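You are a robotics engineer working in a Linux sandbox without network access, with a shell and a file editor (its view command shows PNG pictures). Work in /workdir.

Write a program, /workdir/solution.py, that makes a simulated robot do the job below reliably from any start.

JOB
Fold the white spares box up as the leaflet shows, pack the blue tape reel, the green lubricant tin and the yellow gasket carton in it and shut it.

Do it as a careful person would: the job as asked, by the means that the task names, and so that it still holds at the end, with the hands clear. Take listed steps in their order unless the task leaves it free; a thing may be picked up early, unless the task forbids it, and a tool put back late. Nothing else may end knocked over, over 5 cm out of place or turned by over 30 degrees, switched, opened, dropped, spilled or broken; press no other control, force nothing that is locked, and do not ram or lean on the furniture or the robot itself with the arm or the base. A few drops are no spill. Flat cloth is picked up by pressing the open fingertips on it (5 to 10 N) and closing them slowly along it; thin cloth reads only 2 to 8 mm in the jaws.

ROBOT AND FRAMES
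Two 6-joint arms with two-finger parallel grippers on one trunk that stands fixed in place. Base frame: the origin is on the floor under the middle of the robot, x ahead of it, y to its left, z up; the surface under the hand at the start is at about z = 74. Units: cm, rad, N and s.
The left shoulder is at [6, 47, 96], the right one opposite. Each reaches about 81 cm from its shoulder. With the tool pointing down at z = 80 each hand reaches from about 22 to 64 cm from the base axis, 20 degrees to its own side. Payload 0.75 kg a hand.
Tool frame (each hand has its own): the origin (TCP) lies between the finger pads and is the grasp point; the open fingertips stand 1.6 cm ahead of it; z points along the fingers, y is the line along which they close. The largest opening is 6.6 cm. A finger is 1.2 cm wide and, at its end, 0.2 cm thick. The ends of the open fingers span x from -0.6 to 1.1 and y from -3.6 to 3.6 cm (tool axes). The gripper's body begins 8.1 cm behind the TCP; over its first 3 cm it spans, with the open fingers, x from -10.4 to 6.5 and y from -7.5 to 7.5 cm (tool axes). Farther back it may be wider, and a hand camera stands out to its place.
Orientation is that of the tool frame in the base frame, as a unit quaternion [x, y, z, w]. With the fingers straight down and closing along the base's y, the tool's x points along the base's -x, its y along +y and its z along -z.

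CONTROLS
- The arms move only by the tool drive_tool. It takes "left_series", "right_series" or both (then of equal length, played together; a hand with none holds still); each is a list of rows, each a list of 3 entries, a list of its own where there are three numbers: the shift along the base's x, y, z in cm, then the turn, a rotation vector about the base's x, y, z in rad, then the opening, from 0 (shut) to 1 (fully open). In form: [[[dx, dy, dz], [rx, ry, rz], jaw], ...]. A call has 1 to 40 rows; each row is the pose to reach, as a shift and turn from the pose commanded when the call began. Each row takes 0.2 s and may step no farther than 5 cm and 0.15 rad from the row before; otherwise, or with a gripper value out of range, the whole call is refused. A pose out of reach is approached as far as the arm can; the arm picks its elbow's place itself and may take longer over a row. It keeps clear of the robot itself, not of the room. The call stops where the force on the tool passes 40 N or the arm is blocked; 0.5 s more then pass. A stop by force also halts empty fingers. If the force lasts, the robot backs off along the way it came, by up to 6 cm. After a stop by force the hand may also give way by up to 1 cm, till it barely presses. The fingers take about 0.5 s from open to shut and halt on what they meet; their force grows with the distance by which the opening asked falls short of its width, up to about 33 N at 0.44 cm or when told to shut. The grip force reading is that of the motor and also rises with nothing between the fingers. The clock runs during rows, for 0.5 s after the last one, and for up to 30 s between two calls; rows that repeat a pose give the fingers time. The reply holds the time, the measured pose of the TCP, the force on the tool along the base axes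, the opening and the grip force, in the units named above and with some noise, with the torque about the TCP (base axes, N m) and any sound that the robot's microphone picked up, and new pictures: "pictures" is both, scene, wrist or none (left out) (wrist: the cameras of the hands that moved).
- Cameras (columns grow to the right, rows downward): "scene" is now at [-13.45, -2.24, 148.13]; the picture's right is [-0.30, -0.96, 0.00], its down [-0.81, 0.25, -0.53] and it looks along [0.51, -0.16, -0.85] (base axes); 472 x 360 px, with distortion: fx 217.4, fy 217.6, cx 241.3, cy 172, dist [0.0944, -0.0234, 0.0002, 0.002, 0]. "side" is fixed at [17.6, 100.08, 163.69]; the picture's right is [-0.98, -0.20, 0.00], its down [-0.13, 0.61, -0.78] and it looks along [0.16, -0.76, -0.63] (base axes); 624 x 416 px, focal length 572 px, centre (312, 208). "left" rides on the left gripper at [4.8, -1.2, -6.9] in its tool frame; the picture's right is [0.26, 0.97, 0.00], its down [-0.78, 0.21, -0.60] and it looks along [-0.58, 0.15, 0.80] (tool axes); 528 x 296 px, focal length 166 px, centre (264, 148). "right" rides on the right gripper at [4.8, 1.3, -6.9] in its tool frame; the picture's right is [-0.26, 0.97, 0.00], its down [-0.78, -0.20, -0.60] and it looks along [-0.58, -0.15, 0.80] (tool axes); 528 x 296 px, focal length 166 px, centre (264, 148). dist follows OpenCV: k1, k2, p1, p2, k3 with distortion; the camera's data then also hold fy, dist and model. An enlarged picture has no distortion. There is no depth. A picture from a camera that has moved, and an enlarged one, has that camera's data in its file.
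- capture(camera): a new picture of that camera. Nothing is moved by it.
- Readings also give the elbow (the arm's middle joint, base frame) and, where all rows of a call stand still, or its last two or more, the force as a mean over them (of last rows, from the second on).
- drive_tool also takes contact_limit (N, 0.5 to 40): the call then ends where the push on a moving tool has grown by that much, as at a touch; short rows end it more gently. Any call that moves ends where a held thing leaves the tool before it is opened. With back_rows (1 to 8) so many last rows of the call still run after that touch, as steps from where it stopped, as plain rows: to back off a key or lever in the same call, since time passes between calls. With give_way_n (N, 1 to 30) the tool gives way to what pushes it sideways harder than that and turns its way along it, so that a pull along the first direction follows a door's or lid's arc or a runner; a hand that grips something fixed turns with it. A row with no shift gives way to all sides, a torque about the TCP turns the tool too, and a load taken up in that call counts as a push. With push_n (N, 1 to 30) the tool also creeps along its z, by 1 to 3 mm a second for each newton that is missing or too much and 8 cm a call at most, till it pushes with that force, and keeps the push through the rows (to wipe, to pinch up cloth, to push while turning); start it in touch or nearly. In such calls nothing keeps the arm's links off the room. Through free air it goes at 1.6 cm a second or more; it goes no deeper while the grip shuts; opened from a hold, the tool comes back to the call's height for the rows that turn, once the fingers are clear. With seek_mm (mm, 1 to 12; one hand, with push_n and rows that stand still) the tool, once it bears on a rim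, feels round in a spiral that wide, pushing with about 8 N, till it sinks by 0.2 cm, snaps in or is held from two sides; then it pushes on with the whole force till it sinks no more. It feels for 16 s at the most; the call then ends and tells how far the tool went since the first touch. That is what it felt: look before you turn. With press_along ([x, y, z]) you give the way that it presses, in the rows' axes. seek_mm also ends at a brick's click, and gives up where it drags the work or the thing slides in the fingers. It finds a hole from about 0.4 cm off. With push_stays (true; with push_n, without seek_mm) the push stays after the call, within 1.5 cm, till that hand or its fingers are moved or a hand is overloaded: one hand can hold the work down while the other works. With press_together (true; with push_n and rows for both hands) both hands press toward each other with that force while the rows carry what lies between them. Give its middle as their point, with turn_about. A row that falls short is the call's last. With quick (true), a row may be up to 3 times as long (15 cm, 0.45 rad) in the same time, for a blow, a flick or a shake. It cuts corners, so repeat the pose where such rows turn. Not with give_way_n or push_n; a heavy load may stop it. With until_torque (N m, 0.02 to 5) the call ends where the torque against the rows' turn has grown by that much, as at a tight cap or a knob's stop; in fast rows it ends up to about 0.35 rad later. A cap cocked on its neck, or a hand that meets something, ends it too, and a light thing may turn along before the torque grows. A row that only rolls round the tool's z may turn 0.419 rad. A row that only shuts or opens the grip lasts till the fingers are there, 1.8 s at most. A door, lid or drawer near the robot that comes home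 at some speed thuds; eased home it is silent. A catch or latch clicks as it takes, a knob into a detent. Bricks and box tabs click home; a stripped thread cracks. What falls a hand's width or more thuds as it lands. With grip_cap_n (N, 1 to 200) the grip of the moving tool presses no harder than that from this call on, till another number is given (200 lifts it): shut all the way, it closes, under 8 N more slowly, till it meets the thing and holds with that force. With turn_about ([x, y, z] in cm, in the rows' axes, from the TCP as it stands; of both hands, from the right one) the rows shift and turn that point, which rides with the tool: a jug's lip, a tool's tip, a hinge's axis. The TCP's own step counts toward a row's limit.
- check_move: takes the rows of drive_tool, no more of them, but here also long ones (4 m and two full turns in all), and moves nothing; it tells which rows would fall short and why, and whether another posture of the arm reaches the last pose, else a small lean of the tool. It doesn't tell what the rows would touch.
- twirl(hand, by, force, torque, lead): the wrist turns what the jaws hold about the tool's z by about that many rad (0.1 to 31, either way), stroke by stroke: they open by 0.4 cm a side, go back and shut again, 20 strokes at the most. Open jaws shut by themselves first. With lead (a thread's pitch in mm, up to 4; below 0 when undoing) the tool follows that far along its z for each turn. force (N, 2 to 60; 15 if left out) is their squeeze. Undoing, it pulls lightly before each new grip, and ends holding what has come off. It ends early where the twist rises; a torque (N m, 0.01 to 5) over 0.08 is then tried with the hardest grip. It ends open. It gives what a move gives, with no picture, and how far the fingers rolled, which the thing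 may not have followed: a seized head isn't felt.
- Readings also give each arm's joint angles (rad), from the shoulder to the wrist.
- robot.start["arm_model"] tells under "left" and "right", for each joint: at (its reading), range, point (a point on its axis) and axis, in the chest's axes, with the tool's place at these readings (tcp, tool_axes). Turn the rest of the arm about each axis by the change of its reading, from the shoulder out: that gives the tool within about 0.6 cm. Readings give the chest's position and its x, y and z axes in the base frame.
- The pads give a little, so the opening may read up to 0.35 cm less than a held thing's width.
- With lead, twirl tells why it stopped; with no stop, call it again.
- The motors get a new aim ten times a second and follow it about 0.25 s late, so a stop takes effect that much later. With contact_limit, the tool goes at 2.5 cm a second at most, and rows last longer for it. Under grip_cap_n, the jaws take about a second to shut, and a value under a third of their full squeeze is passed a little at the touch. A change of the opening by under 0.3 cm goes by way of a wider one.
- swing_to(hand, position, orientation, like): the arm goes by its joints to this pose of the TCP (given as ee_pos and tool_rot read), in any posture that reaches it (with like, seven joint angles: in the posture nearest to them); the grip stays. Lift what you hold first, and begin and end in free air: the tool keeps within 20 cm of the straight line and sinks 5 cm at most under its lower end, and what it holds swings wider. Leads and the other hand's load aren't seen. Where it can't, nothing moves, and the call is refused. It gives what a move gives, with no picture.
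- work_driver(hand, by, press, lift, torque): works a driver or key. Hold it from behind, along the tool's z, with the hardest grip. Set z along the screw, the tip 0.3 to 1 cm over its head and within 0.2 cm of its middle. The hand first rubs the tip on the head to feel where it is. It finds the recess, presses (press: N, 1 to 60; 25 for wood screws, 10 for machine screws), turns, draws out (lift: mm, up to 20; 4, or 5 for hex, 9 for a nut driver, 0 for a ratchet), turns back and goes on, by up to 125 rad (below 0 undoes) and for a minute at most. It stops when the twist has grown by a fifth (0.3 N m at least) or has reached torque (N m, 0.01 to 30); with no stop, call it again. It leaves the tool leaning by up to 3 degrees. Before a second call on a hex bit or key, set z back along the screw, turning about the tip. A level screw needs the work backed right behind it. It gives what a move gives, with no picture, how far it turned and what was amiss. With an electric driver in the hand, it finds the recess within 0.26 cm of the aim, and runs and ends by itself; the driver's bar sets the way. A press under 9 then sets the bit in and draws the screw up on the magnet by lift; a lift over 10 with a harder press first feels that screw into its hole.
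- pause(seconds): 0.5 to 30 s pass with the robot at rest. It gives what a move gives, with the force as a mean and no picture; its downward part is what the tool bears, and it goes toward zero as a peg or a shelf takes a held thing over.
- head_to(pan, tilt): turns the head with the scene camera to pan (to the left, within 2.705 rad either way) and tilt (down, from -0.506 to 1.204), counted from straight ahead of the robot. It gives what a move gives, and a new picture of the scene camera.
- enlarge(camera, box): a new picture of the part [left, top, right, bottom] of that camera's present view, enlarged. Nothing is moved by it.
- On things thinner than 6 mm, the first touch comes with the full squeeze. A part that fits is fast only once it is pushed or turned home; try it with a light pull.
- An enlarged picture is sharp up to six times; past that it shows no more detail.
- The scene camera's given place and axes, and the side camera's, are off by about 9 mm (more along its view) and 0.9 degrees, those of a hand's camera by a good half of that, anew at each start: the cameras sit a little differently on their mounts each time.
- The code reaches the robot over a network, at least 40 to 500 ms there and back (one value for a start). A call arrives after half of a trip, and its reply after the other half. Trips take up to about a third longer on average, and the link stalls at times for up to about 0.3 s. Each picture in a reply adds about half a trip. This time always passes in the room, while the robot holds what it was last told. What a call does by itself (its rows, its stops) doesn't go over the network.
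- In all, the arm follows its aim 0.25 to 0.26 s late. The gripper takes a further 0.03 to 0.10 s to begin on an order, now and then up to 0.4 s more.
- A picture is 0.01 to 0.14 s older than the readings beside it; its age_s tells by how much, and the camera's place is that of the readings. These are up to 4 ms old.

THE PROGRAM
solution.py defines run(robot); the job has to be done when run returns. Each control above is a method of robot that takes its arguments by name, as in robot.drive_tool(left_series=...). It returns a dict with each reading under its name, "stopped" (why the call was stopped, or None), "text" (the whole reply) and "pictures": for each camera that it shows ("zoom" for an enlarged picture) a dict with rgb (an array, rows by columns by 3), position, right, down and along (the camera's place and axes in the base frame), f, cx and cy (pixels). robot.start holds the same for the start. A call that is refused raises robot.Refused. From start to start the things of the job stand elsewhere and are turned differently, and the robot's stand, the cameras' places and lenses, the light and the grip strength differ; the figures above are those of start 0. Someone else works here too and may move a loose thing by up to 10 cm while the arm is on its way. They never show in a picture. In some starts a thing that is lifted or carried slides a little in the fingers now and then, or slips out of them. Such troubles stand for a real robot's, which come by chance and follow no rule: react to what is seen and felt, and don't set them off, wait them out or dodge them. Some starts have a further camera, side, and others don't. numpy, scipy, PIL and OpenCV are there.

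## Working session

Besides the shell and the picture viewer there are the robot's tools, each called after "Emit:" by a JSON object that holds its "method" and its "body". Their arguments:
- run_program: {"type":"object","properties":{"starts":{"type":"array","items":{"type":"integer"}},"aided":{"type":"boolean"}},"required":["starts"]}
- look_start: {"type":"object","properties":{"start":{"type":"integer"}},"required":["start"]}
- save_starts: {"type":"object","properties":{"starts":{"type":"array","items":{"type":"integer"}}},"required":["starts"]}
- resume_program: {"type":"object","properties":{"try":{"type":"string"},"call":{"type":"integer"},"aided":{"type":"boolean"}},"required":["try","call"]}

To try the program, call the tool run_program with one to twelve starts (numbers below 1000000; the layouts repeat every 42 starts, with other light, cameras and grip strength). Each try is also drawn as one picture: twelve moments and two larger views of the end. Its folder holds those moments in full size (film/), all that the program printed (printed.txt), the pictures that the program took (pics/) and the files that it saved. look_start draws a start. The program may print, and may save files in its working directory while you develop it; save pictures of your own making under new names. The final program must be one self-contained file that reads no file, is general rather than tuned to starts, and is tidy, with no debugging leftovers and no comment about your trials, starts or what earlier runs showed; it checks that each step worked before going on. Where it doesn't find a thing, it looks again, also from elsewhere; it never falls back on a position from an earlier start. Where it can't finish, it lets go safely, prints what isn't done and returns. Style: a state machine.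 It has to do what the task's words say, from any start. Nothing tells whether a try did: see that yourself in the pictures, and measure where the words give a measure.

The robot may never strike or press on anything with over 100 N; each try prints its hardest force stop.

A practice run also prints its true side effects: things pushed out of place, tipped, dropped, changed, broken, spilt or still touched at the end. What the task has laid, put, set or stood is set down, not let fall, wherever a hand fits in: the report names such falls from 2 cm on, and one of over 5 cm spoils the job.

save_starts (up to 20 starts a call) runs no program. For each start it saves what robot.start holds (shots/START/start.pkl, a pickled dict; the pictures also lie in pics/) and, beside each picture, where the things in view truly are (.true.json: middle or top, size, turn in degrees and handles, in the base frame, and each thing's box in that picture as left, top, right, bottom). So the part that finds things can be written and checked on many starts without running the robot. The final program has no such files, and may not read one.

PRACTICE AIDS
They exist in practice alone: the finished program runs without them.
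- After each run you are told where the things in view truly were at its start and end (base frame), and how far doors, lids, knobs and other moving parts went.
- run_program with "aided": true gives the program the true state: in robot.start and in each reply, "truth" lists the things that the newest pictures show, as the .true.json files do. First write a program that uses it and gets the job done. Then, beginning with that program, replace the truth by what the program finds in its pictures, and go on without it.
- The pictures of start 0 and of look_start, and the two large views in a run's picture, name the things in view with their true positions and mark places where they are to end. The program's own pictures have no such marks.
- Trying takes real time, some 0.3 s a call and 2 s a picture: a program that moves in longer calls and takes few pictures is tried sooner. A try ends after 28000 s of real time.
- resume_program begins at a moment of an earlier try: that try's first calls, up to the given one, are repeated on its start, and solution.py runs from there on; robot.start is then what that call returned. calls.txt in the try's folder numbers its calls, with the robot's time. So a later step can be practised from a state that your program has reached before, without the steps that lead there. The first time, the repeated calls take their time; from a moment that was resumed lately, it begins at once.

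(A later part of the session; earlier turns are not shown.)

```bash
cd /workdir && wc -l src/*.py && cat build.sh && cat src/head.py src/vision.py
```

```text
  211 src/arm.py
   42 src/base0.py
  165 src/calib.py
   69 src/dbg.py
   33 src/exp0.py
   35 src/find.py
   17 src/geom0.py
   43 src/head.py
   27 src/kin0.py
  192 src/steps.py
  292 src/vision.py
  175 src/work.py
 1301 total
#!/bin/bash
# build.sh [experiment file]
cd /workdir
cat src/head.py src/vision.py src/arm.py src/find.py src/calib.py src/work.py src/steps.py > solution.py
if [ -n "$1" ]; then cat src/dbg.py "$@" >> solution.py; fi
python3 -c "import ast;ast.parse(open('/workdir/solution.py').read())"
"""Folds the white spares box, packs three things in it and shuts it. Units: cm, degrees for creases, else rad."""
from itertools import product

import cv2
import numpy as np
from scipy.spatial.transform import Rotation as Rot

TABLE = 74.0
HANDS = ('left', 'right')
TIP = np.array([0.3, 0.0, 1.6])      # the middle of the fingertips, from the TCP in tool axes
OPENING = 6.6


class Failed(Exception):
    """A step that could not be done."""


def turn(rotvec):
    return cv2.Rodrigues(np.array(rotvec, float))[0]


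def rotvec(R):
    return Rot.from_matrix(R).as_rotvec()


def unit(v):
    v = np.array(v, float)
    return v / np.linalg.norm(v)


def axes(z, x):
    """The tool's axes with the fingers along z and the hand camera's side toward x."""
    z = unit(z)
    x = unit(np.array(x, float) - z * np.dot(x, z))
    return np.c_[x, np.cross(z, x), z]


def lean(degrees, toward):
    """The direction that leans so far from straight down toward a level direction."""
    t = np.radians(degrees)
    return np.r_[unit(toward[:2]) * np.sin(t), -np.cos(t)]


# ---------------------------------------------------------------- the card model
# Box frame: origin on the table under the middle of the base, u to the right, v toward the lid, w up.
CARD = 0.28


def mirror(points):
    return [(-u, v) for u, v in points][::-1]


def both(points):
    return points + mirror(points)


_SIDE = [(9.15, -5.57), (13.52, -5.57), (13.52, 5.57), (9.15, 5.57)]
_EAR_B = [(9.42, 5.57), (13.37, 5.57), (13.37, 8.55), (12.32, 10.56), (9.42, 10.56)]
_EAR_F = [(9.42, -5.57), (9.42, -11.09), (12.32, -11.09), (13.37, -9.1), (13.37, -5.57)]
_WING = [(8.7, 10.8), (9.3, 10.9), (10.0, 11.3), (11.0, 12.45), (12.25, 14.6), (12.25, 18.92), (8.7, 20.27)]
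# name: (parent, a point of the crease, its axis, outline)
PANELS = {
    'base': (None, (0, 0), (1, 0), both([(9.15, -5.91), (9.15, 5.91)])),
    'sideR': ('base', (9.15, 0), (0, -1), _SIDE),
    'sideL': ('base', (-9.15, 0), (0, 1), mirror(_SIDE)),
    'earBR': ('sideR', (11, 5.57), (1, 0), _EAR_B),
    'earBL': ('sideL', (-11, 5.57), (1, 0), mirror(_EAR_B)),
    'earFR': ('sideR', (11, -5.57), (-1, 0), _EAR_F),
    'earFL': ('sideL', (-11, -5.57), (-1, 0), mirror(_EAR_F)),
    'front': ('base', (0, -5.91), (-1, 0), both([(9.3, -10.22), (9.3, -5.91)])),
    'top': ('front', (0, -10.22), (-1, 0), both([(8.9, -10.88), (8.9, -10.22)])),
    'inner': ('top', (0, -10.88), (-1, 0), both([(8.7, -14.92), (8.9, -10.88)])),
    'back': ('base', (0, 5.91), (1, 0), both([(9.15, 5.91), (9.15, 10.22)])),
    'lid': ('back', (0, 10.22), (1, 0), both([(8.8, 10.22), (8.8, 21.0)])),
    'wingR': ('lid', (8.7, 15), (0, -1), _WING),
    'wingL': ('lid', (-8.7, 15), (0, 1), mirror(_WING)),
    'flap': ('lid', (0, 21.0), (1, 0), both([(8.2, 21.0), (7.1, 24.45)])),
}
NAMES = list(PANELS)
HINGES = NAMES[1:]


def lineage(name):
    return [] if name == 'base' else lineage(PANELS[name][0]) + [name]


def panel_frames(angles):
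    """For each panel the turn and shift that carry its flat points to the folded box (angles in degrees)."""
    frames = {'base': (np.eye(3), np.zeros(3))}
    for name in HINGES:
        parent, point, axis, _ = PANELS[name]
        R0, t0 = frames[parent]
        pivot = np.array([*point, CARD / 2])
        R = turn(np.array([*axis, 0.0]) * np.radians(angles.get(name, 0.0)))
        frames[name] = (R0 @ R, t0 + R0 @ (pivot - R @ pivot))
    return frames


def folded(angles, name, u, v, w=CARD / 2):
    R, t = panel_frames(angles)[name]
    return R @ np.array([u, v, w]) + t


def _outline_samples(spacing=0.5):
    rows = []
    for k, name in enumerate(NAMES):
        poly = np.array(PANELS[name][3], float)
        for a, b in zip(poly, np.roll(poly, -1, 0)):
            length = np.linalg.norm(b - a)
            n = int(length / spacing)
            for s in (np.arange(n) + 0.5) / max(n, 1):
                p, d = a + s * (b - a), (b - a) / length
                if name == 'inner' and p[1] < -14.9 and 3.1 < abs(p[0]) < 6.9:
                    if not 3.7 < abs(p[0]) < 6.3:
                        continue
                    p = p - [0, 0.33]
                rows.append([k, *p, *d])
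    return np.array(rows)


def _half_planes(name):
    poly = cv2.convexHull(np.array(PANELS[name][3], np.float32))[:, 0].astype(float)
    d = np.roll(poly, -1, 0) - poly
    normal = np.c_[d[:, 1], -d[:, 0]] / np.linalg.norm(d, axis=1)[:, None]
    return normal, np.sum(normal * poly, 1)


SAMPLES = _outline_samples()
HALF_PLANES = [_half_planes(name) for name in NAMES]
MOVED_BY = np.array([[h in lineage(name) for h in HINGES] for name in NAMES])


def ray_hits(frames, eye, points):
    """Per point and panel, where the ray from the eye meets it (1 is at the point); inf where it misses."""
    out = np.full((len(points), len(NAMES)), np.inf)
    for k, name in enumerate(NAMES):
        R, t = frames[name]
        e, d = R.T @ (eye - t), (points - eye) @ R
        s = (CARD / 2 - e[2]) / np.where(np.abs(d[:, 2]) < 1e-9, 1e-9, d[:, 2])
        normal, offset = HALF_PLANES[k]
        inside = np.all((e[:2] + s[:, None] * d[:, :2]) @ normal.T < offset + 0.05, 1) & (s > 0)
        out[inside, k] = s[inside]
    return out


# ---------------------------------------------------------------- cameras
class View:
    """A picture with its camera. A fit may move the camera about `pivot`, as far as `slack` (cm, rad) allows."""

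    def __init__(self, pic, slack=(1e-3, 1e-5), pivot=None):
        self.rgb = np.asarray(pic['rgb'])
        self.R = Rot.from_matrix(np.c_[pic['right'], pic['down'], pic['along']]).as_matrix()
        self.eye = np.array(pic['position'], float)
        self.f = np.array([pic['f'], pic.get('fy', pic['f'])])
        self.c = np.array([pic['cx'], pic['cy']]) - 0.5
        self.dist = pic.get('dist')
        self.slack = slack
        self.pivot = self.eye.copy() if pivot is None else np.array(pivot, float)
        self.twist = np.zeros(6)
        log = np.log(self.rgb.astype(np.float32) + 6)
        self.light = cv2.GaussianBlur((log[..., 1] + log[..., 2]) / 2, (0, 0), 0.7)
        self.brown = cv2.GaussianBlur(log[..., 0] - log[..., 2], (0, 0), 1.0)
        self.white = np.percentile(self.light[::2, ::2], 97)
        self.tint = np.median(self.brown[self.light > self.white - 0.35])
        robot = ((self.light < self.white - 1.0) & (self.brown < self.tint + 0.2)).astype(np.uint8)
        robot = cv2.morphologyEx(robot, cv2.MORPH_OPEN, np.ones((7, 7), np.uint8))
        self.hidden = cv2.dilate(robot, np.ones((5, 5), np.uint8)).astype(np.float32)

    def pose(self):
        R = turn(self.twist[3:])
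        return R @ self.R, self.pivot + self.twist[:3] + R @ (self.eye - self.pivot)

    def project(self, points):
        R, eye = self.pose()
        d = (np.asarray(points, float) - eye) @ R
        z = np.maximum(d[..., 2], 1e-3)
        x, y = d[..., 0] / z, d[..., 1] / z
        if self.dist is not None:
            k1, k2, p1, p2, k3 = self.dist
            r = np.minimum(x * x + y * y, 3.0)
            g = 1 + r * (k1 + r * (k2 + r * k3))
            x, y = x * g + 2 * p1 * x * y + p2 * (r + 2 * x * x), y * g + p1 * (r + 2 * y * y) + 2 * p2 * x * y
        return np.stack([x, y], -1) * self.f + self.c

    def sample(self, image, px):
        px = px.astype(np.float32)
        return cv2.remap(image, px[..., 0], px[..., 1], cv2.INTER_LINEAR, borderMode=cv2.BORDER_REPLICATE)

    def inside(self, px, margin=2):
        h, w = self.rgb.shape[:2]
        return (px[..., 0] > margin) & (px[..., 0] < w - 1 - margin) & (px[..., 1] > margin) & (px[..., 1] < h - 1 - margin)


class Box:
    """Where the box is (R, origin) and how far each crease is folded (degrees)."""

    def __init__(self, origin, yaw, angles=None):
        self.origin = np.array(origin, float)
        self.R = turn([0, 0, yaw])
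        self.angles = {h: 0.0 for h in HINGES}
        self.angles.update(angles or {})

    def copy(self):
        other = Box(self.origin, 0, self.angles)
        other.R = self.R.copy()
        return other

    @property
    def yaw(self):
        return np.arctan2(self.R[1, 0], self.R[0, 0])

    def world(self, p):
        return np.asarray(p, float) @ self.R.T + self.origin

    def local(self, p):
        return (np.asarray(p, float) - self.origin) @ self.R

    def outline(self, **angles):
        """Points along all edges and creases, in the base frame."""
        frames = panel_frames({**self.angles, **angles})
        points = SAMPLES[::2]
        R, t = (np.array([frames[n][i] for n in NAMES])[points[:, 0].astype(int)] for i in (0, 1))
        return self.world(np.einsum('nij,nj->ni', R, np.c_[points[:, 1:3], np.full(len(points), CARD / 2)]) + t)


def visible_edges(box, view):
    """The outline points that the view shows: panel, place, pixel, outward pixel normal, and whether table lies beyond."""
    frames = panel_frames(box.angles)
    eye = box.local(view.pose()[1])
    k = SAMPLES[:, 0].astype(int)
    R = np.array([frames[n][0] for n in NAMES])[k]
    t = np.array([frames[n][1] for n in NAMES])[k]
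    mid = np.einsum('nij,nj->ni', R, np.c_[SAMPLES[:, 1:3], np.full(len(k), CARD / 2)]) + t
    along = np.einsum('nij,nj->ni', R[:, :, :2], SAMPLES[:, 3:5])
    ray = eye - mid
    ray /= np.linalg.norm(ray, axis=1)[:, None]
    facing = np.sum(R[:, :, 2] * ray, 1)
    point = mid + R[:, :, 2] * (np.sign(facing) * CARD / 2)[:, None]
    out = np.cross(along, ray) * np.sign(facing)[:, None]
    out /= np.linalg.norm(out, axis=1)[:, None] + 1e-9
    rows = np.arange(len(k))
    span = np.linalg.norm(eye - mid, axis=1)
    hits = ray_hits(frames, eye, mid - 0.1 * out)
    hits[rows, k] = np.inf
    seen = (hits.min(1) > 1 - 0.12 / span) & (np.abs(facing) > 0.15)
    beyond = (ray_hits(frames, eye, mid + 0.45 * out).min(1) - 1) * span
    near = (ray_hits(frames, eye, mid + 0.15 * out).min(1) - 1) * span
    table = np.isinf(beyond) & np.isinf(near)
    seen &= table | (np.minimum(beyond, near) > 1.2)
    world = box.world(point)
    px = view.project(world)
    normal = view.project(box.world(point + 0.05 * out)) - px
    tangent = view.project(box.world(point + 0.05 * along)) - px
    tangent /= np.linalg.norm(tangent, axis=1)[:, None] + 1e-9
    normal -= tangent * np.sum(normal * tangent, 1)[:, None]
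    normal /= np.linalg.norm(normal, axis=1)[:, None] + 1e-9
    seen &= view.inside(px) & ((world - view.pose()[1]) @ view.pose()[0][:, 2] > 2)
    seen &= view.sample(view.hidden, px[None])[0] < 0.5
    return k[seen], world[seen], px[seen], normal[seen], table[seen]


def edge_scores(view, px, normal, table, steps):
    """How much each step along the normal looks like the card's edge (0 to 1)."""
    pad = 4
    s = np.arange(steps[0] - pad, steps[-1] + pad + 1)
    line = px[:, None] + s[None, :, None] * normal[:, None]
    light, brown = view.sample(view.light, line), view.sample(view.brown, line)
    n = len(steps)

    def at(a, d):
        return a[:, pad + d:pad + d + n]

    drop = at(light, -1) - at(light, 1)
    wide = at(light, -3) - at(light, 3)
    browner = np.maximum(at(brown, 3), at(brown, 4)) - at(brown, -3)
    on_table = np.clip(wide / 0.4, 0, 1) * np.clip((browner - 0.08) / 0.15, 0, 1) * np.clip(drop / 0.3, 0, 1)
    pale = np.minimum(at(light, -4), at(light, 4)) > view.white - 0.95
    on_card = 0.6 * np.clip((np.abs(drop) - 0.02) / 0.1, 0, 1) * pale * (np.abs(browner) < 0.25)
    strength = np.where(table[:, None], drop, np.abs(drop))
    left, right = np.roll(strength, 1, 1), np.roll(strength, -1, 1)
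    peak = (strength >= left) & (strength > right)
    peak[:, [0, -1]] = False
    shift = np.clip(0.5 * (left - right) / np.minimum(left + right - 2 * strength, -1e-6), -0.5, 0.5)
    score = np.where(table[:, None], on_table, on_card) * peak * view.inside(line[:, pad:pad + n])
    return score, steps + shift


def fit(box, views, pose_slack=(1e-3, 1e-3, 1e-3, 1e-5, 1e-5, 1e-5), angle_slack=None, reach=1.5, rounds=14):
    """Moves the box, its creases and the cameras till the model's edges lie on those in the pictures.

    Returns the share of the edge points that found an edge, their number, and the covariance of the unknowns."""
    free = list(angle_slack or {})
    nb = 6 + len(free)
    sigma = np.concatenate([pose_slack, np.radians([angle_slack[h] for h in free])]
                           + [np.repeat(v.slack, 3) if len(v.slack) == 2 else v.slack for v in views])
    x = np.concatenate([np.zeros(nb)] + [v.twist for v in views])
    columns = [HINGES.index(h) for h in free]
    for step in range(rounds):
        width = max(reach * 0.68 ** step, 0.03)
        H, g = np.diag(1 / sigma ** 2), -x / sigma ** 2
        frames = panel_frames(box.angles)
        found = total = 0
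        for i, view in enumerate(views):
            k, world, px, normal, table = visible_edges(box, view)
            if len(k) == 0:
                continue
            grad = np.stack([np.sum((view.project(world + 0.01 * e) - px) * normal, 1) for e in np.eye(3)], 1) / 0.01
            spread = np.maximum(width * np.linalg.norm(grad, axis=1), 0.7)
            far = int(min(3 * spread.max(), 70)) + 2
            score, offset = edge_scores(view, px, normal, table, np.arange(-far, far + 1))
            like = score * np.exp(-0.5 * (offset / spread[:, None]) ** 2)
            mass = like.sum(1)
            residual = (like * offset).sum(1) / (mass + 1e-9)
            weight = mass / (mass + 0.15) / (spread ** 2 + 0.5) * 0.4
            J = np.zeros((len(k), len(x)))
            J[:, :3], J[:, 3:6] = grad, np.cross(world - box.origin, grad)
            for j, h in enumerate(free):
                R, t = frames[h]
                pivot, axis = box.world(R @ [*PANELS[h][1], CARD / 2] + t), box.R @ R @ [*PANELS[h][2], 0]
                J[:, 6 + j] = np.cross(world - pivot, grad) @ axis * MOVED_BY[k, columns[j]]
            c = nb + 6 * i
            J[:, c:c + 3], J[:, c + 3:c + 6] = -grad, -np.cross(world - view.pivot - view.twist[:3], grad)
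            H += J.T @ (J * weight[:, None])
            g += J.T @ (weight * residual)
            found += np.sum(mass > 0.2)
            total += len(k)
        d = np.linalg.solve(H, g)
        x += d
        box.origin = box.origin + d[:3]
        box.R = turn(d[3:6]) @ box.R
        for j, h in enumerate(free):
            box.angles[h] += np.degrees(d[6 + j])
        for i, view in enumerate(views):
            view.twist = x[nb + 6 * i:nb + 6 * i + 6].copy()
    return found / max(total, 1), found, np.linalg.inv(H)
```

```bash
cd /workdir && cat src/arm.py src/calib.py
```

```text
# ---------------------------------------------------------------- arms
JOINTS = [0, 1, 3, 4, 5, 6]
STIFFNESS = np.array([43, 265, 227, 10.4, 37, 10.4]) * 100      # of the joints, N cm / rad
FRICTION = np.array([4, 10, 6, 3, 2.4, 5.5]) / 1000             # how far a moving joint trails its command, rad
WEIGHT, WEIGHT_BACK = 9.3, 20.6                                 # the hand sags under this load, so far behind its tips


class Arm:
    """One arm: its kinematics, what was last commanded, and how its readings differ from the truth."""

    def __init__(self, start, hand):
        model = start['arm_model'][hand]
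        chest, origin = np.array(start['chest axes']).T, np.array(start['chest position'])
        self.hand = hand
        self.home = np.array(model['at'])[JOINTS]
        self.limits = np.array(model['range'])[JOINTS] + [0.04, -0.04]
        self.points = np.array(model['point'])[JOINTS] @ chest.T + origin
        self.axes = np.array([unit(chest @ a) for a in np.array(model['axis'])[JOINTS]])
        self.R0 = Rot.from_matrix(chest @ np.array(model['tool_axes']).T).as_matrix()
        self.p0 = chest @ model['tcp'] + origin + self.R0 @ TIP
        self.offsets = np.zeros(6)      # true joint angles less their readings
        self.mount = np.zeros(6)        # true hand camera less its given place, in tool axes
        self.read(start)
        self.jaw = min(1.0, self.width / OPENING)
        self.restart()

    def read(self, reply):
        self.q = np.array(reply[self.hand + '_joint angles'])[JOINTS] + self.offsets
        self.width = reply[self.hand + '_gripper_width']
        self.force = np.array(reply.get(self.hand + '_mean force', reply[self.hand + '_wrist_force']))
        self.tip, self.R = self.forward(self.q)[:2]

    def restart(self):
        """Begins anew from the measured pose, in which the hand is taken to bear on nothing."""
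        self.goal = self.q.copy()
        self.trail = np.zeros(6)
        self.push, self.pushing = np.zeros(3), 0
        self.sent = self.command(self.q)

    def torques(self, q, force, at):
        return self.jacobian(q).T @ np.r_[force, np.cross(self.forward(q)[1] @ at, force)]

    def command(self, q, width=0.0):
        """The joint angles to command, so that the hand is at the true posture q and the finger `pushing` pushes."""
        load = self.torques(q, self.push, [0, self.pushing * width / 2, 0]) + self.torques(q, [0, 0, WEIGHT], [0, 0, -WEIGHT_BACK])
        return q - self.offsets + self.trail * FRICTION + load / STIFFNESS

    def advance(self, q):
        self.trail = np.clip(self.trail + (q - self.goal) / 0.002, -1, 1)
        self.goal = q.copy()

    def forward(self, q):
        """Fingertip place, tool axes, and the joints' places and axes."""
        R, t, points, dirs = np.eye(3), np.zeros(3), [], []
        for point, axis, angle in zip(self.points, self.axes, q - self.home):
            points.append(R @ point + t)
            dirs.append(R @ axis)
            step = turn(axis * angle)
            t, R = t + R @ (point - step @ point), R @ step
        return R @ self.p0 + t, R @ self.R0, np.array(points), np.array(dirs)

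    def jacobian(self, q):
        tip, _, points, dirs = self.forward(q)
        return np.r_[np.cross(dirs, tip - points).T, dirs.T]

    def solve(self, tip, R, seed):
        """Joint angles near the seed for this pose, or None."""
        q = np.array(seed, float)
        for _ in range(50):
            p, S, points, dirs = self.forward(q)
            error = np.r_[tip - p, 20 * rotvec(R @ S.T)]
            if np.linalg.norm(error) < 0.02:
                return q
            J = np.r_[np.cross(dirs, p - points).T, 20 * dirs.T]
            step = np.linalg.solve(J.T @ J + 0.5 * np.eye(6), J.T @ error)
            q = np.clip(q + step * min(1, 0.4 / np.abs(step).max()), *self.limits.T)
        return None

    def posture(self, tip, R):
        """Joint angles for this pose with the elbow up and the forearm rolled least, or None."""
        wrist = tip - R[:, 2] * np.linalg.norm(self.p0 - self.points[4]) - self.points[1]
        if np.linalg.norm(wrist) > 60.0:
            return None
        was = self.points[4] - self.points[1]
        seed = np.array([0, 0.6, 1.3, 0, 1.0, 0])
        seed[0] = self.home[0] + self.axes[0, 2] * (np.arctan2(wrist[1], wrist[0]) - np.arctan2(was[1], was[0]))
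        S, dirs = self.forward(seed)[1::2]
        x = S.T @ R[:, 0]
        seed[5] = np.clip(np.arctan2(x[1], x[0]) * np.sign(dirs[5] @ S[:, 2]), -2.9, 2.9)
        return self.solve(tip, R, seed)

    def finger(self, side):
        """The tip of the finger on the tool's +y (1) or -y (-1) side."""
        return self.tip + side * self.width / 2 * self.R[:, 1]

    def view(self, pic, q=None, slack=(0.12, 0.005), offsets=None):
        """The hand camera's picture, placed where the camera truly is."""
        q = self.q if q is None else q
        tip, R = self.forward(q)[:2]
        read_tip, read_R = self.forward(q - self.offsets)[:2]
        view = View(pic, slack, tip)
        mount = turn(self.mount[3:])
        view.R = R @ mount @ read_R.T @ view.R
        view.eye = tip + R @ (self.mount[:3] + mount @ read_R.T @ (view.eye - read_tip))
        return view


class Rig:
    """Both arms. Moves are given as true joint angles."""

    def __init__(self, robot):
        self.robot = robot
        self.arms = {hand: Arm(robot.start, hand) for hand in HANDS}
        self.reply = robot.start

    def take(self, reply):
        self.reply = reply
        for arm in self.arms.values():
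            arm.read(reply)
        return reply

    def play(self, series, **options):
        """Plays {arm: [(joint angles to command, jaw), ...]}; returns why it was stopped, or None."""
        count = max(len(rows) for rows in series.values())
        for first in range(0, count, 40):
            for arm, rows in series.items():
                rows = (rows + rows[-1:] * count)[first:min(first + 40, count)]
                tip0, R0 = arm.forward(arm.sent)[:2]
                out = []
                for q, jaw in rows:
                    tip, R = arm.forward(q)[:2]
                    shift = tip - tip0 - (R - R0) @ TIP
                    out.append([shift.tolist(), rotvec(R @ R0.T).tolist(), float(np.clip(jaw, 0, 1))])
                options[arm.hand + '_series'] = out
                arm.sent, arm.jaw = rows[-1][0].copy(), rows[-1][1]
            stopped = self.take(self.robot.drive_tool(**options))['stopped']
            if stopped:
                for arm in self.arms.values():
                    if arm in series or 'force' in stopped:
                        arm.restart()
                return stopped
        return None

    def rows(self, arm, path, widths, pushes, step, hold=0):
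        """Rows (joint angles to command, jaw) through true postures, none much longer than `step`."""
        def split(q0, q1, size):
            (p0, R0), (p1, R1) = arm.forward(q0)[:2], arm.forward(q1)[:2]
            n = int(np.ceil(max(np.linalg.norm(p1 - p0) / size, np.linalg.norm(rotvec(R1 @ R0.T)) / min(0.11, 0.06 * size),
                                np.abs(q1 - q0).max() / min(0.1, 0.06 * size), 1)))
            return [q0 + (q1 - q0) * i / n for i in range(1, n + 1)]

        rows = [(arm.sent, arm.jaw)]
        for waypoint, width, arm.push in zip(path, np.broadcast_to(widths, len(path)), np.broadcast_to(pushes, (len(path), 3))):
            for q in split(arm.goal, waypoint, step):
                arm.advance(q)
                rows += [(c, width / OPENING) for c in split(rows[-1][0], arm.command(q, width or arm.width), step + 0.5)]
        return rows[1:] + rows[-1:] * hold

    def line(self, arm, poses, seed=None):
        """True joint angles along straight lines through these (tip, R); R may be None to keep it."""
        q = arm.goal if seed is None else seed
        out = []
        for tip, R in poses:
            p0, R0 = arm.forward(q)[:2]
            R = R0 if R is None else R
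            spin = rotvec(R @ R0.T)
            n = int(np.ceil(max(np.linalg.norm(tip - p0) / 2.0, np.linalg.norm(spin) / 0.1, 1)))
            for i in range(1, n + 1):
                q = arm.solve(p0 + (tip - p0) * i / n, turn(spin * i / n) @ R0, q)
                if q is None:
                    raise Failed(f'the {arm.hand} hand cannot reach {np.round(tip, 1)}')
                out.append(q)
        return out

    def follow(self, arm, path, step=1.0, width=None, push=None, hold=0, **options):
        """Goes through true joint angles; the opening to ask and the push are one for all or one for each."""
        rows = self.rows(arm, path, arm.jaw * OPENING if width is None else width, arm.push if push is None else push, step, hold)
        return self.play({arm: rows}, **options)

    def move(self, arm, *poses, **options):
        return self.follow(arm, self.line(arm, poses), **options)

    def shift(self, arm, by, **options):
        return self.move(arm, (arm.forward(arm.goal)[0] + by, None), **options)

    def anchor(self, arm):
        """Takes the measured posture for the goal of the command that stands."""
        arm.goal = arm.q.copy()
        arm.sent = arm.command(arm.q, arm.width)

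    def settle(self, arm, within=0.12, tries=3):
        """Leads the command on till the fingertips are at their goal."""
        goal = arm.goal
        tip, R = arm.forward(goal)[:2]
        for _ in range(tries):
            if max(np.linalg.norm(tip - arm.tip), 8 * np.linalg.norm(rotvec(R @ arm.R.T))) < within:
                return True
            self.anchor(arm)
            self.follow(arm, [goal])
        return False

    def grip(self, arm, width, hold=1, **options):
        return self.follow(arm, [arm.goal], width=width, hold=hold, **options)

    def bear(self, arm, force, finger=0, **options):
        """Lets the fingertips, or the one on this side, push with this force where they are."""
        arm.trail = np.clip(arm.trail + arm.torques(arm.goal, force - arm.push, np.zeros(3)) / STIFFNESS / FRICTION, -1, 1)
        arm.push, arm.pushing = np.array(force, float), finger
        return self.follow(arm, [arm.goal], **options)


# ---------------------------------------------------------------- clearance
# The hand's body as blocks (low and high corner), from the middle of the fingertips in tool axes.
BLOCKS = np.array([[[-2, -7.6, -12.5], [2, 7.6, -9.3]], [[2, -3, -16], [5, 3, -8.8]], [[5, -3, -16], [7.5, 3, -10]],
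                   [[-10.4, -3, -16], [-2, 3, -11.5]], [[-12, -3, -17], [-10.4, 3, -13]], [[-3.5, -3.5, -24], [3.5, 3.5, -12.5]]])
STAND_EDGE, STAND_TOP = 18.5, 84.0


def block_points(blocks, spacing=2.5):
    grids = [np.meshgrid(*[np.linspace(a, b, int((b - a) / spacing) + 2) for a, b in zip(*block)]) for block in blocks]
    return np.vstack([np.reshape(grid, (3, -1)).T for grid in grids])


BODY = block_points(BLOCKS)


def finger_blocks(width):
    return np.array([[[-0.5 - 0.17 * d, min(inner, outer), -d], [0.5 + 0.17 * d, max(inner, outer), 3.1 - d]]
                     for d in (3.1, 6.2, 9.3) for side in (-1, 1)
                     for inner, outer in [(side * width / 2, side * (width / 2 + 0.2 + min(0.33 * d, 2.4)))]])


def block_gap(points, pose, blocks=BLOCKS):
    """The least distance of the points from the blocks of a hand in this pose."""
    p = ((points - pose[0]) @ pose[1])[:, None]
    out = np.maximum(blocks[:, 0] - p, p - blocks[:, 1])
    return np.min(np.linalg.norm(np.maximum(out, 0), axis=2) + np.minimum(out.max(2), 0))


def hand_gap(pose, width, other_pose, other_width):
    return min(block_gap(a[0] + np.vstack([BODY, block_points(finger_blocks(wa), 9)]) @ a[1].T, b, np.vstack([BLOCKS, finger_blocks(wb)]))
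               for a, wa, b, wb in ((pose, width, other_pose, other_width), (other_pose, other_width, pose, width)))


def clearance(tip, R):
    """How far the hand's body stays from low things on the table and from the robot's own stand."""
    p = np.vstack([tip + BODY @ R.T, tip - R[:, 2] * np.array([[0], [4], [7]])])
    stand = np.maximum(p[:, 0] - STAND_EDGE, p[:, 2] - STAND_TOP)
    return min(p[:len(BODY), 2].min() - TABLE - 2.0, stand.min())


# ---------------------------------------------------------------- calibration
def camera_on_fingers(arm, pic):
    """How far the hand camera sits from its given place, told by the open fingertips' outline, and how well that fits."""
    view = View(pic)
    tip, R = arm.forward(arm.q - arm.offsets)[:2]
    points, normals = [], []
    for side in (-1, 1):
        corners = np.array([(0.92, 0.9, -2), (0.5, 0.15, 0), (0.5, 0, 0), (-0.5, 0, 0), (-1.1, 0.14, -2)])
        corners = tip + ((corners + [0, OPENING / 2, 0]) * [1, side, 1]) @ R.T
        px = view.project(corners)
        for i in (0, 2, 3):
            normal = unit((px[i + 1] - px[i])[::-1] * [1, -1])
            normal *= np.sign(normal @ (px[i] - px.mean(0)))
            for s in np.linspace(0.1, 0.9, 7):
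                points.append(corners[i] + s * (corners[i + 1] - corners[i]))
                normals.append(normal)
    points, normals = np.array(points), np.array(normals)
    best = np.zeros(3)
    for span, step, gap in ((2.1, 0.15, 6), (0.3, 0.05, 3), (0.08, 0.016, 1.2)):
        grid = best + np.stack(np.meshgrid(*[np.arange(-span, span + 1e-6, step)] * 3), -1).reshape(-1, 3)
        px = view.project(points - (grid @ R.T)[:, None])
        rise = view.sample(view.light, px + gap * normals) - view.sample(view.light, px - gap * normals)
        score = np.tanh(rise / 0.8).mean(1)
        best = grid[np.argmax(score)]
    return best, np.mean(rise[np.argmax(score)] > 0.2)


class Calibration:
    """Joint offsets and camera mounts of both arms, from pictures of the blank while it lies still."""
    OFFSETS = np.array([0.03, 0.012, 0.012, 0.07, 0.02, 0.07])
    MOUNT = np.array([0.6, 0.6, 0.6, 0.005, 0.005, 0.005])
    SCENE = np.array([1.0, 1.0, 1.0, 0.016, 0.016, 0.016])
    NOISE = np.diag([0.08] * 3 + [0.003] * 3) ** 2

    def __init__(self, rig, box, scene_pic):
        self.rig, self.box = rig, box
        self.shots = [(None, scene_pic, None)]
        self.scene = np.zeros(6)
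        self.fingers = {}

    def add(self, arm, pic):
        self.shots.append((arm, pic, arm.q - arm.offsets))

    def scene_view(self, pic, slack=(0.05, 0.0005)):
        view = View(pic, slack)
        view.R, view.eye = turn(self.scene[3:]) @ view.R, view.eye + self.scene[:3]
        view.pivot = view.eye.copy()
        return view

    def measure(self, shot, wide):
        """What one picture says about the unknowns: (J, information, its vector, share of edges found)."""
        arm, pic, q = shot
        J = np.zeros((6, 34))
        if arm is None:
            view = self.scene_view(pic, (2.0, 0.03) if wide else (0.5, 0.01))
            J[:, 28:] = np.eye(6)
        else:
            view = arm.view(pic, q + arm.offsets, (2.0, 0.08) if wide else (0.5, 0.02))
            c = 4 + 12 * HANDS.index(arm.hand)
            J[:, c:c + 6] = arm.jacobian(q + arm.offsets)
            J[:, c + 6:c + 12] = np.kron(np.eye(2), arm.forward(q + arm.offsets)[1])
        J[:3, :3] = -np.eye(3)
        J[:, 3] = -np.r_[np.cross([0, 0, 1], view.pivot - self.box.origin), 0, 0, 1]
        share, count, cov = fit(self.box.copy(), [view], reach=2.5 if wide else 0.6, rounds=18 if wide else 11)
        H = np.linalg.inv(cov[6:, 6:])
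        seen = H - np.diag(1 / np.repeat(view.slack, 3) ** 2)
        soften = np.linalg.inv(np.eye(6) + seen @ self.NOISE)
        return J, soften @ seen, soften @ H @ view.twist, share if count > 25 else 0

    def refine(self, wide=()):
        arms = [self.rig.arms[h] for h in HANDS]
        found = [self.measure(shot, i in wide) for i, shot in enumerate(self.shots)]
        now = np.concatenate([[0, 0, self.box.origin[2] - TABLE, 0]]
                             + [np.r_[a.offsets, a.mount] for a in arms] + [self.scene])
        sigma = np.concatenate([[10, 10, 0.2, 1]] + [np.r_[self.OFFSETS, self.MOUNT]] * 2 + [self.SCENE])
        for hand, mount in self.fingers.items():
            c = 10 + 12 * HANDS.index(hand)
            now[c:c + 3] -= mount
            sigma[c:c + 3] = 0.05
        good = [f for f in found if f[3] > 0.6]
        trust = np.ones(len(good))
        for _ in range(6):
            H = np.diag(1 / sigma ** 2) + sum(k * J.T @ W @ J for k, (J, W, _, _) in zip(trust, good))
            d = np.linalg.solve(H, -now / sigma ** 2 + sum(k * J.T @ g for k, (J, _, g, _) in zip(trust, good)))
            misfit = [(g - W @ J @ d) @ np.linalg.pinv(W, 1e-9) @ (g - W @ J @ d) for J, W, g, _ in good]
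            trust = 1 / (1 + np.array(misfit) / 25)
        self.box.origin += d[:3]
        self.box.R = turn([0, 0, d[3]]) @ self.box.R
        for i, arm in enumerate(arms):
            change = d[4 + 12 * i:10 + 12 * i]
            arm.offsets, arm.goal, arm.q = arm.offsets + change, arm.goal + change, arm.q + change
            arm.tip, arm.R = arm.forward(arm.q)[:2]
            arm.mount = arm.mount + d[10 + 12 * i:16 + 12 * i]
        self.scene = self.scene + d[28:]
        return [round(float(f[3]), 2) for f in found], np.round(misfit, 0)

    def postures(self, arm, count):
        """Postures above the blank that see much of its outline and differ well from each other."""
        rng = np.random.default_rng(1)
        outline = self.box.world(np.c_[SAMPLES[:, 1:3], np.zeros(len(SAMPLES))])
        options = []
        for _ in range(1500):
            tip = np.r_[rng.uniform([30, -12], [50, 40]), TABLE + rng.uniform(7, 13)]
            a, b = rng.uniform(0, 2 * np.pi, 2)
            R = axes(lean(rng.uniform(0, 32), [np.cos(a), np.sin(a)]), [np.cos(b), np.sin(b), 0])
            d = (outline - tip) @ R - [4.8, 0, -8.5]
            depth = d @ [-0.6, 0, 0.8]
            share = np.mean((np.abs(d[:, 1]) < 1.3 * depth) & (np.abs(d @ [-0.8, 0, -0.6] + 0.25 * depth) < 0.5 * depth))
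            if share < 0.55 or clearance(tip, R) < 5 or (tip + BODY @ R.T)[:, 0].max() > 58:
                continue
            q = arm.posture(tip, R)
            if q is not None and q[2] > 0.6 and 0.35 < q[4] < 1.8 and abs(q[3]) < 1.0 and -1.2 < q[5] < 2.4:
                J = np.c_[arm.jacobian(q), np.kron(np.eye(2), R)] * np.r_[self.OFFSETS, self.MOUNT]
                options.append((q, share * J.T @ np.linalg.inv(self.NOISE) @ J, share))
            if len(options) >= 60:
                break
        if len(options) < count:
            raise Failed(f'the {arm.hand} hand cannot look at the blank')
        chosen = [max(options, key=lambda o: o[2])]
        while len(chosen) < count:
            H = np.eye(12) + sum(o[1] for o in chosen)
            chosen.append(max(options, key=lambda o: np.linalg.slogdet(H + o[1])[1]))
        return [o[0] for o in chosen]
```

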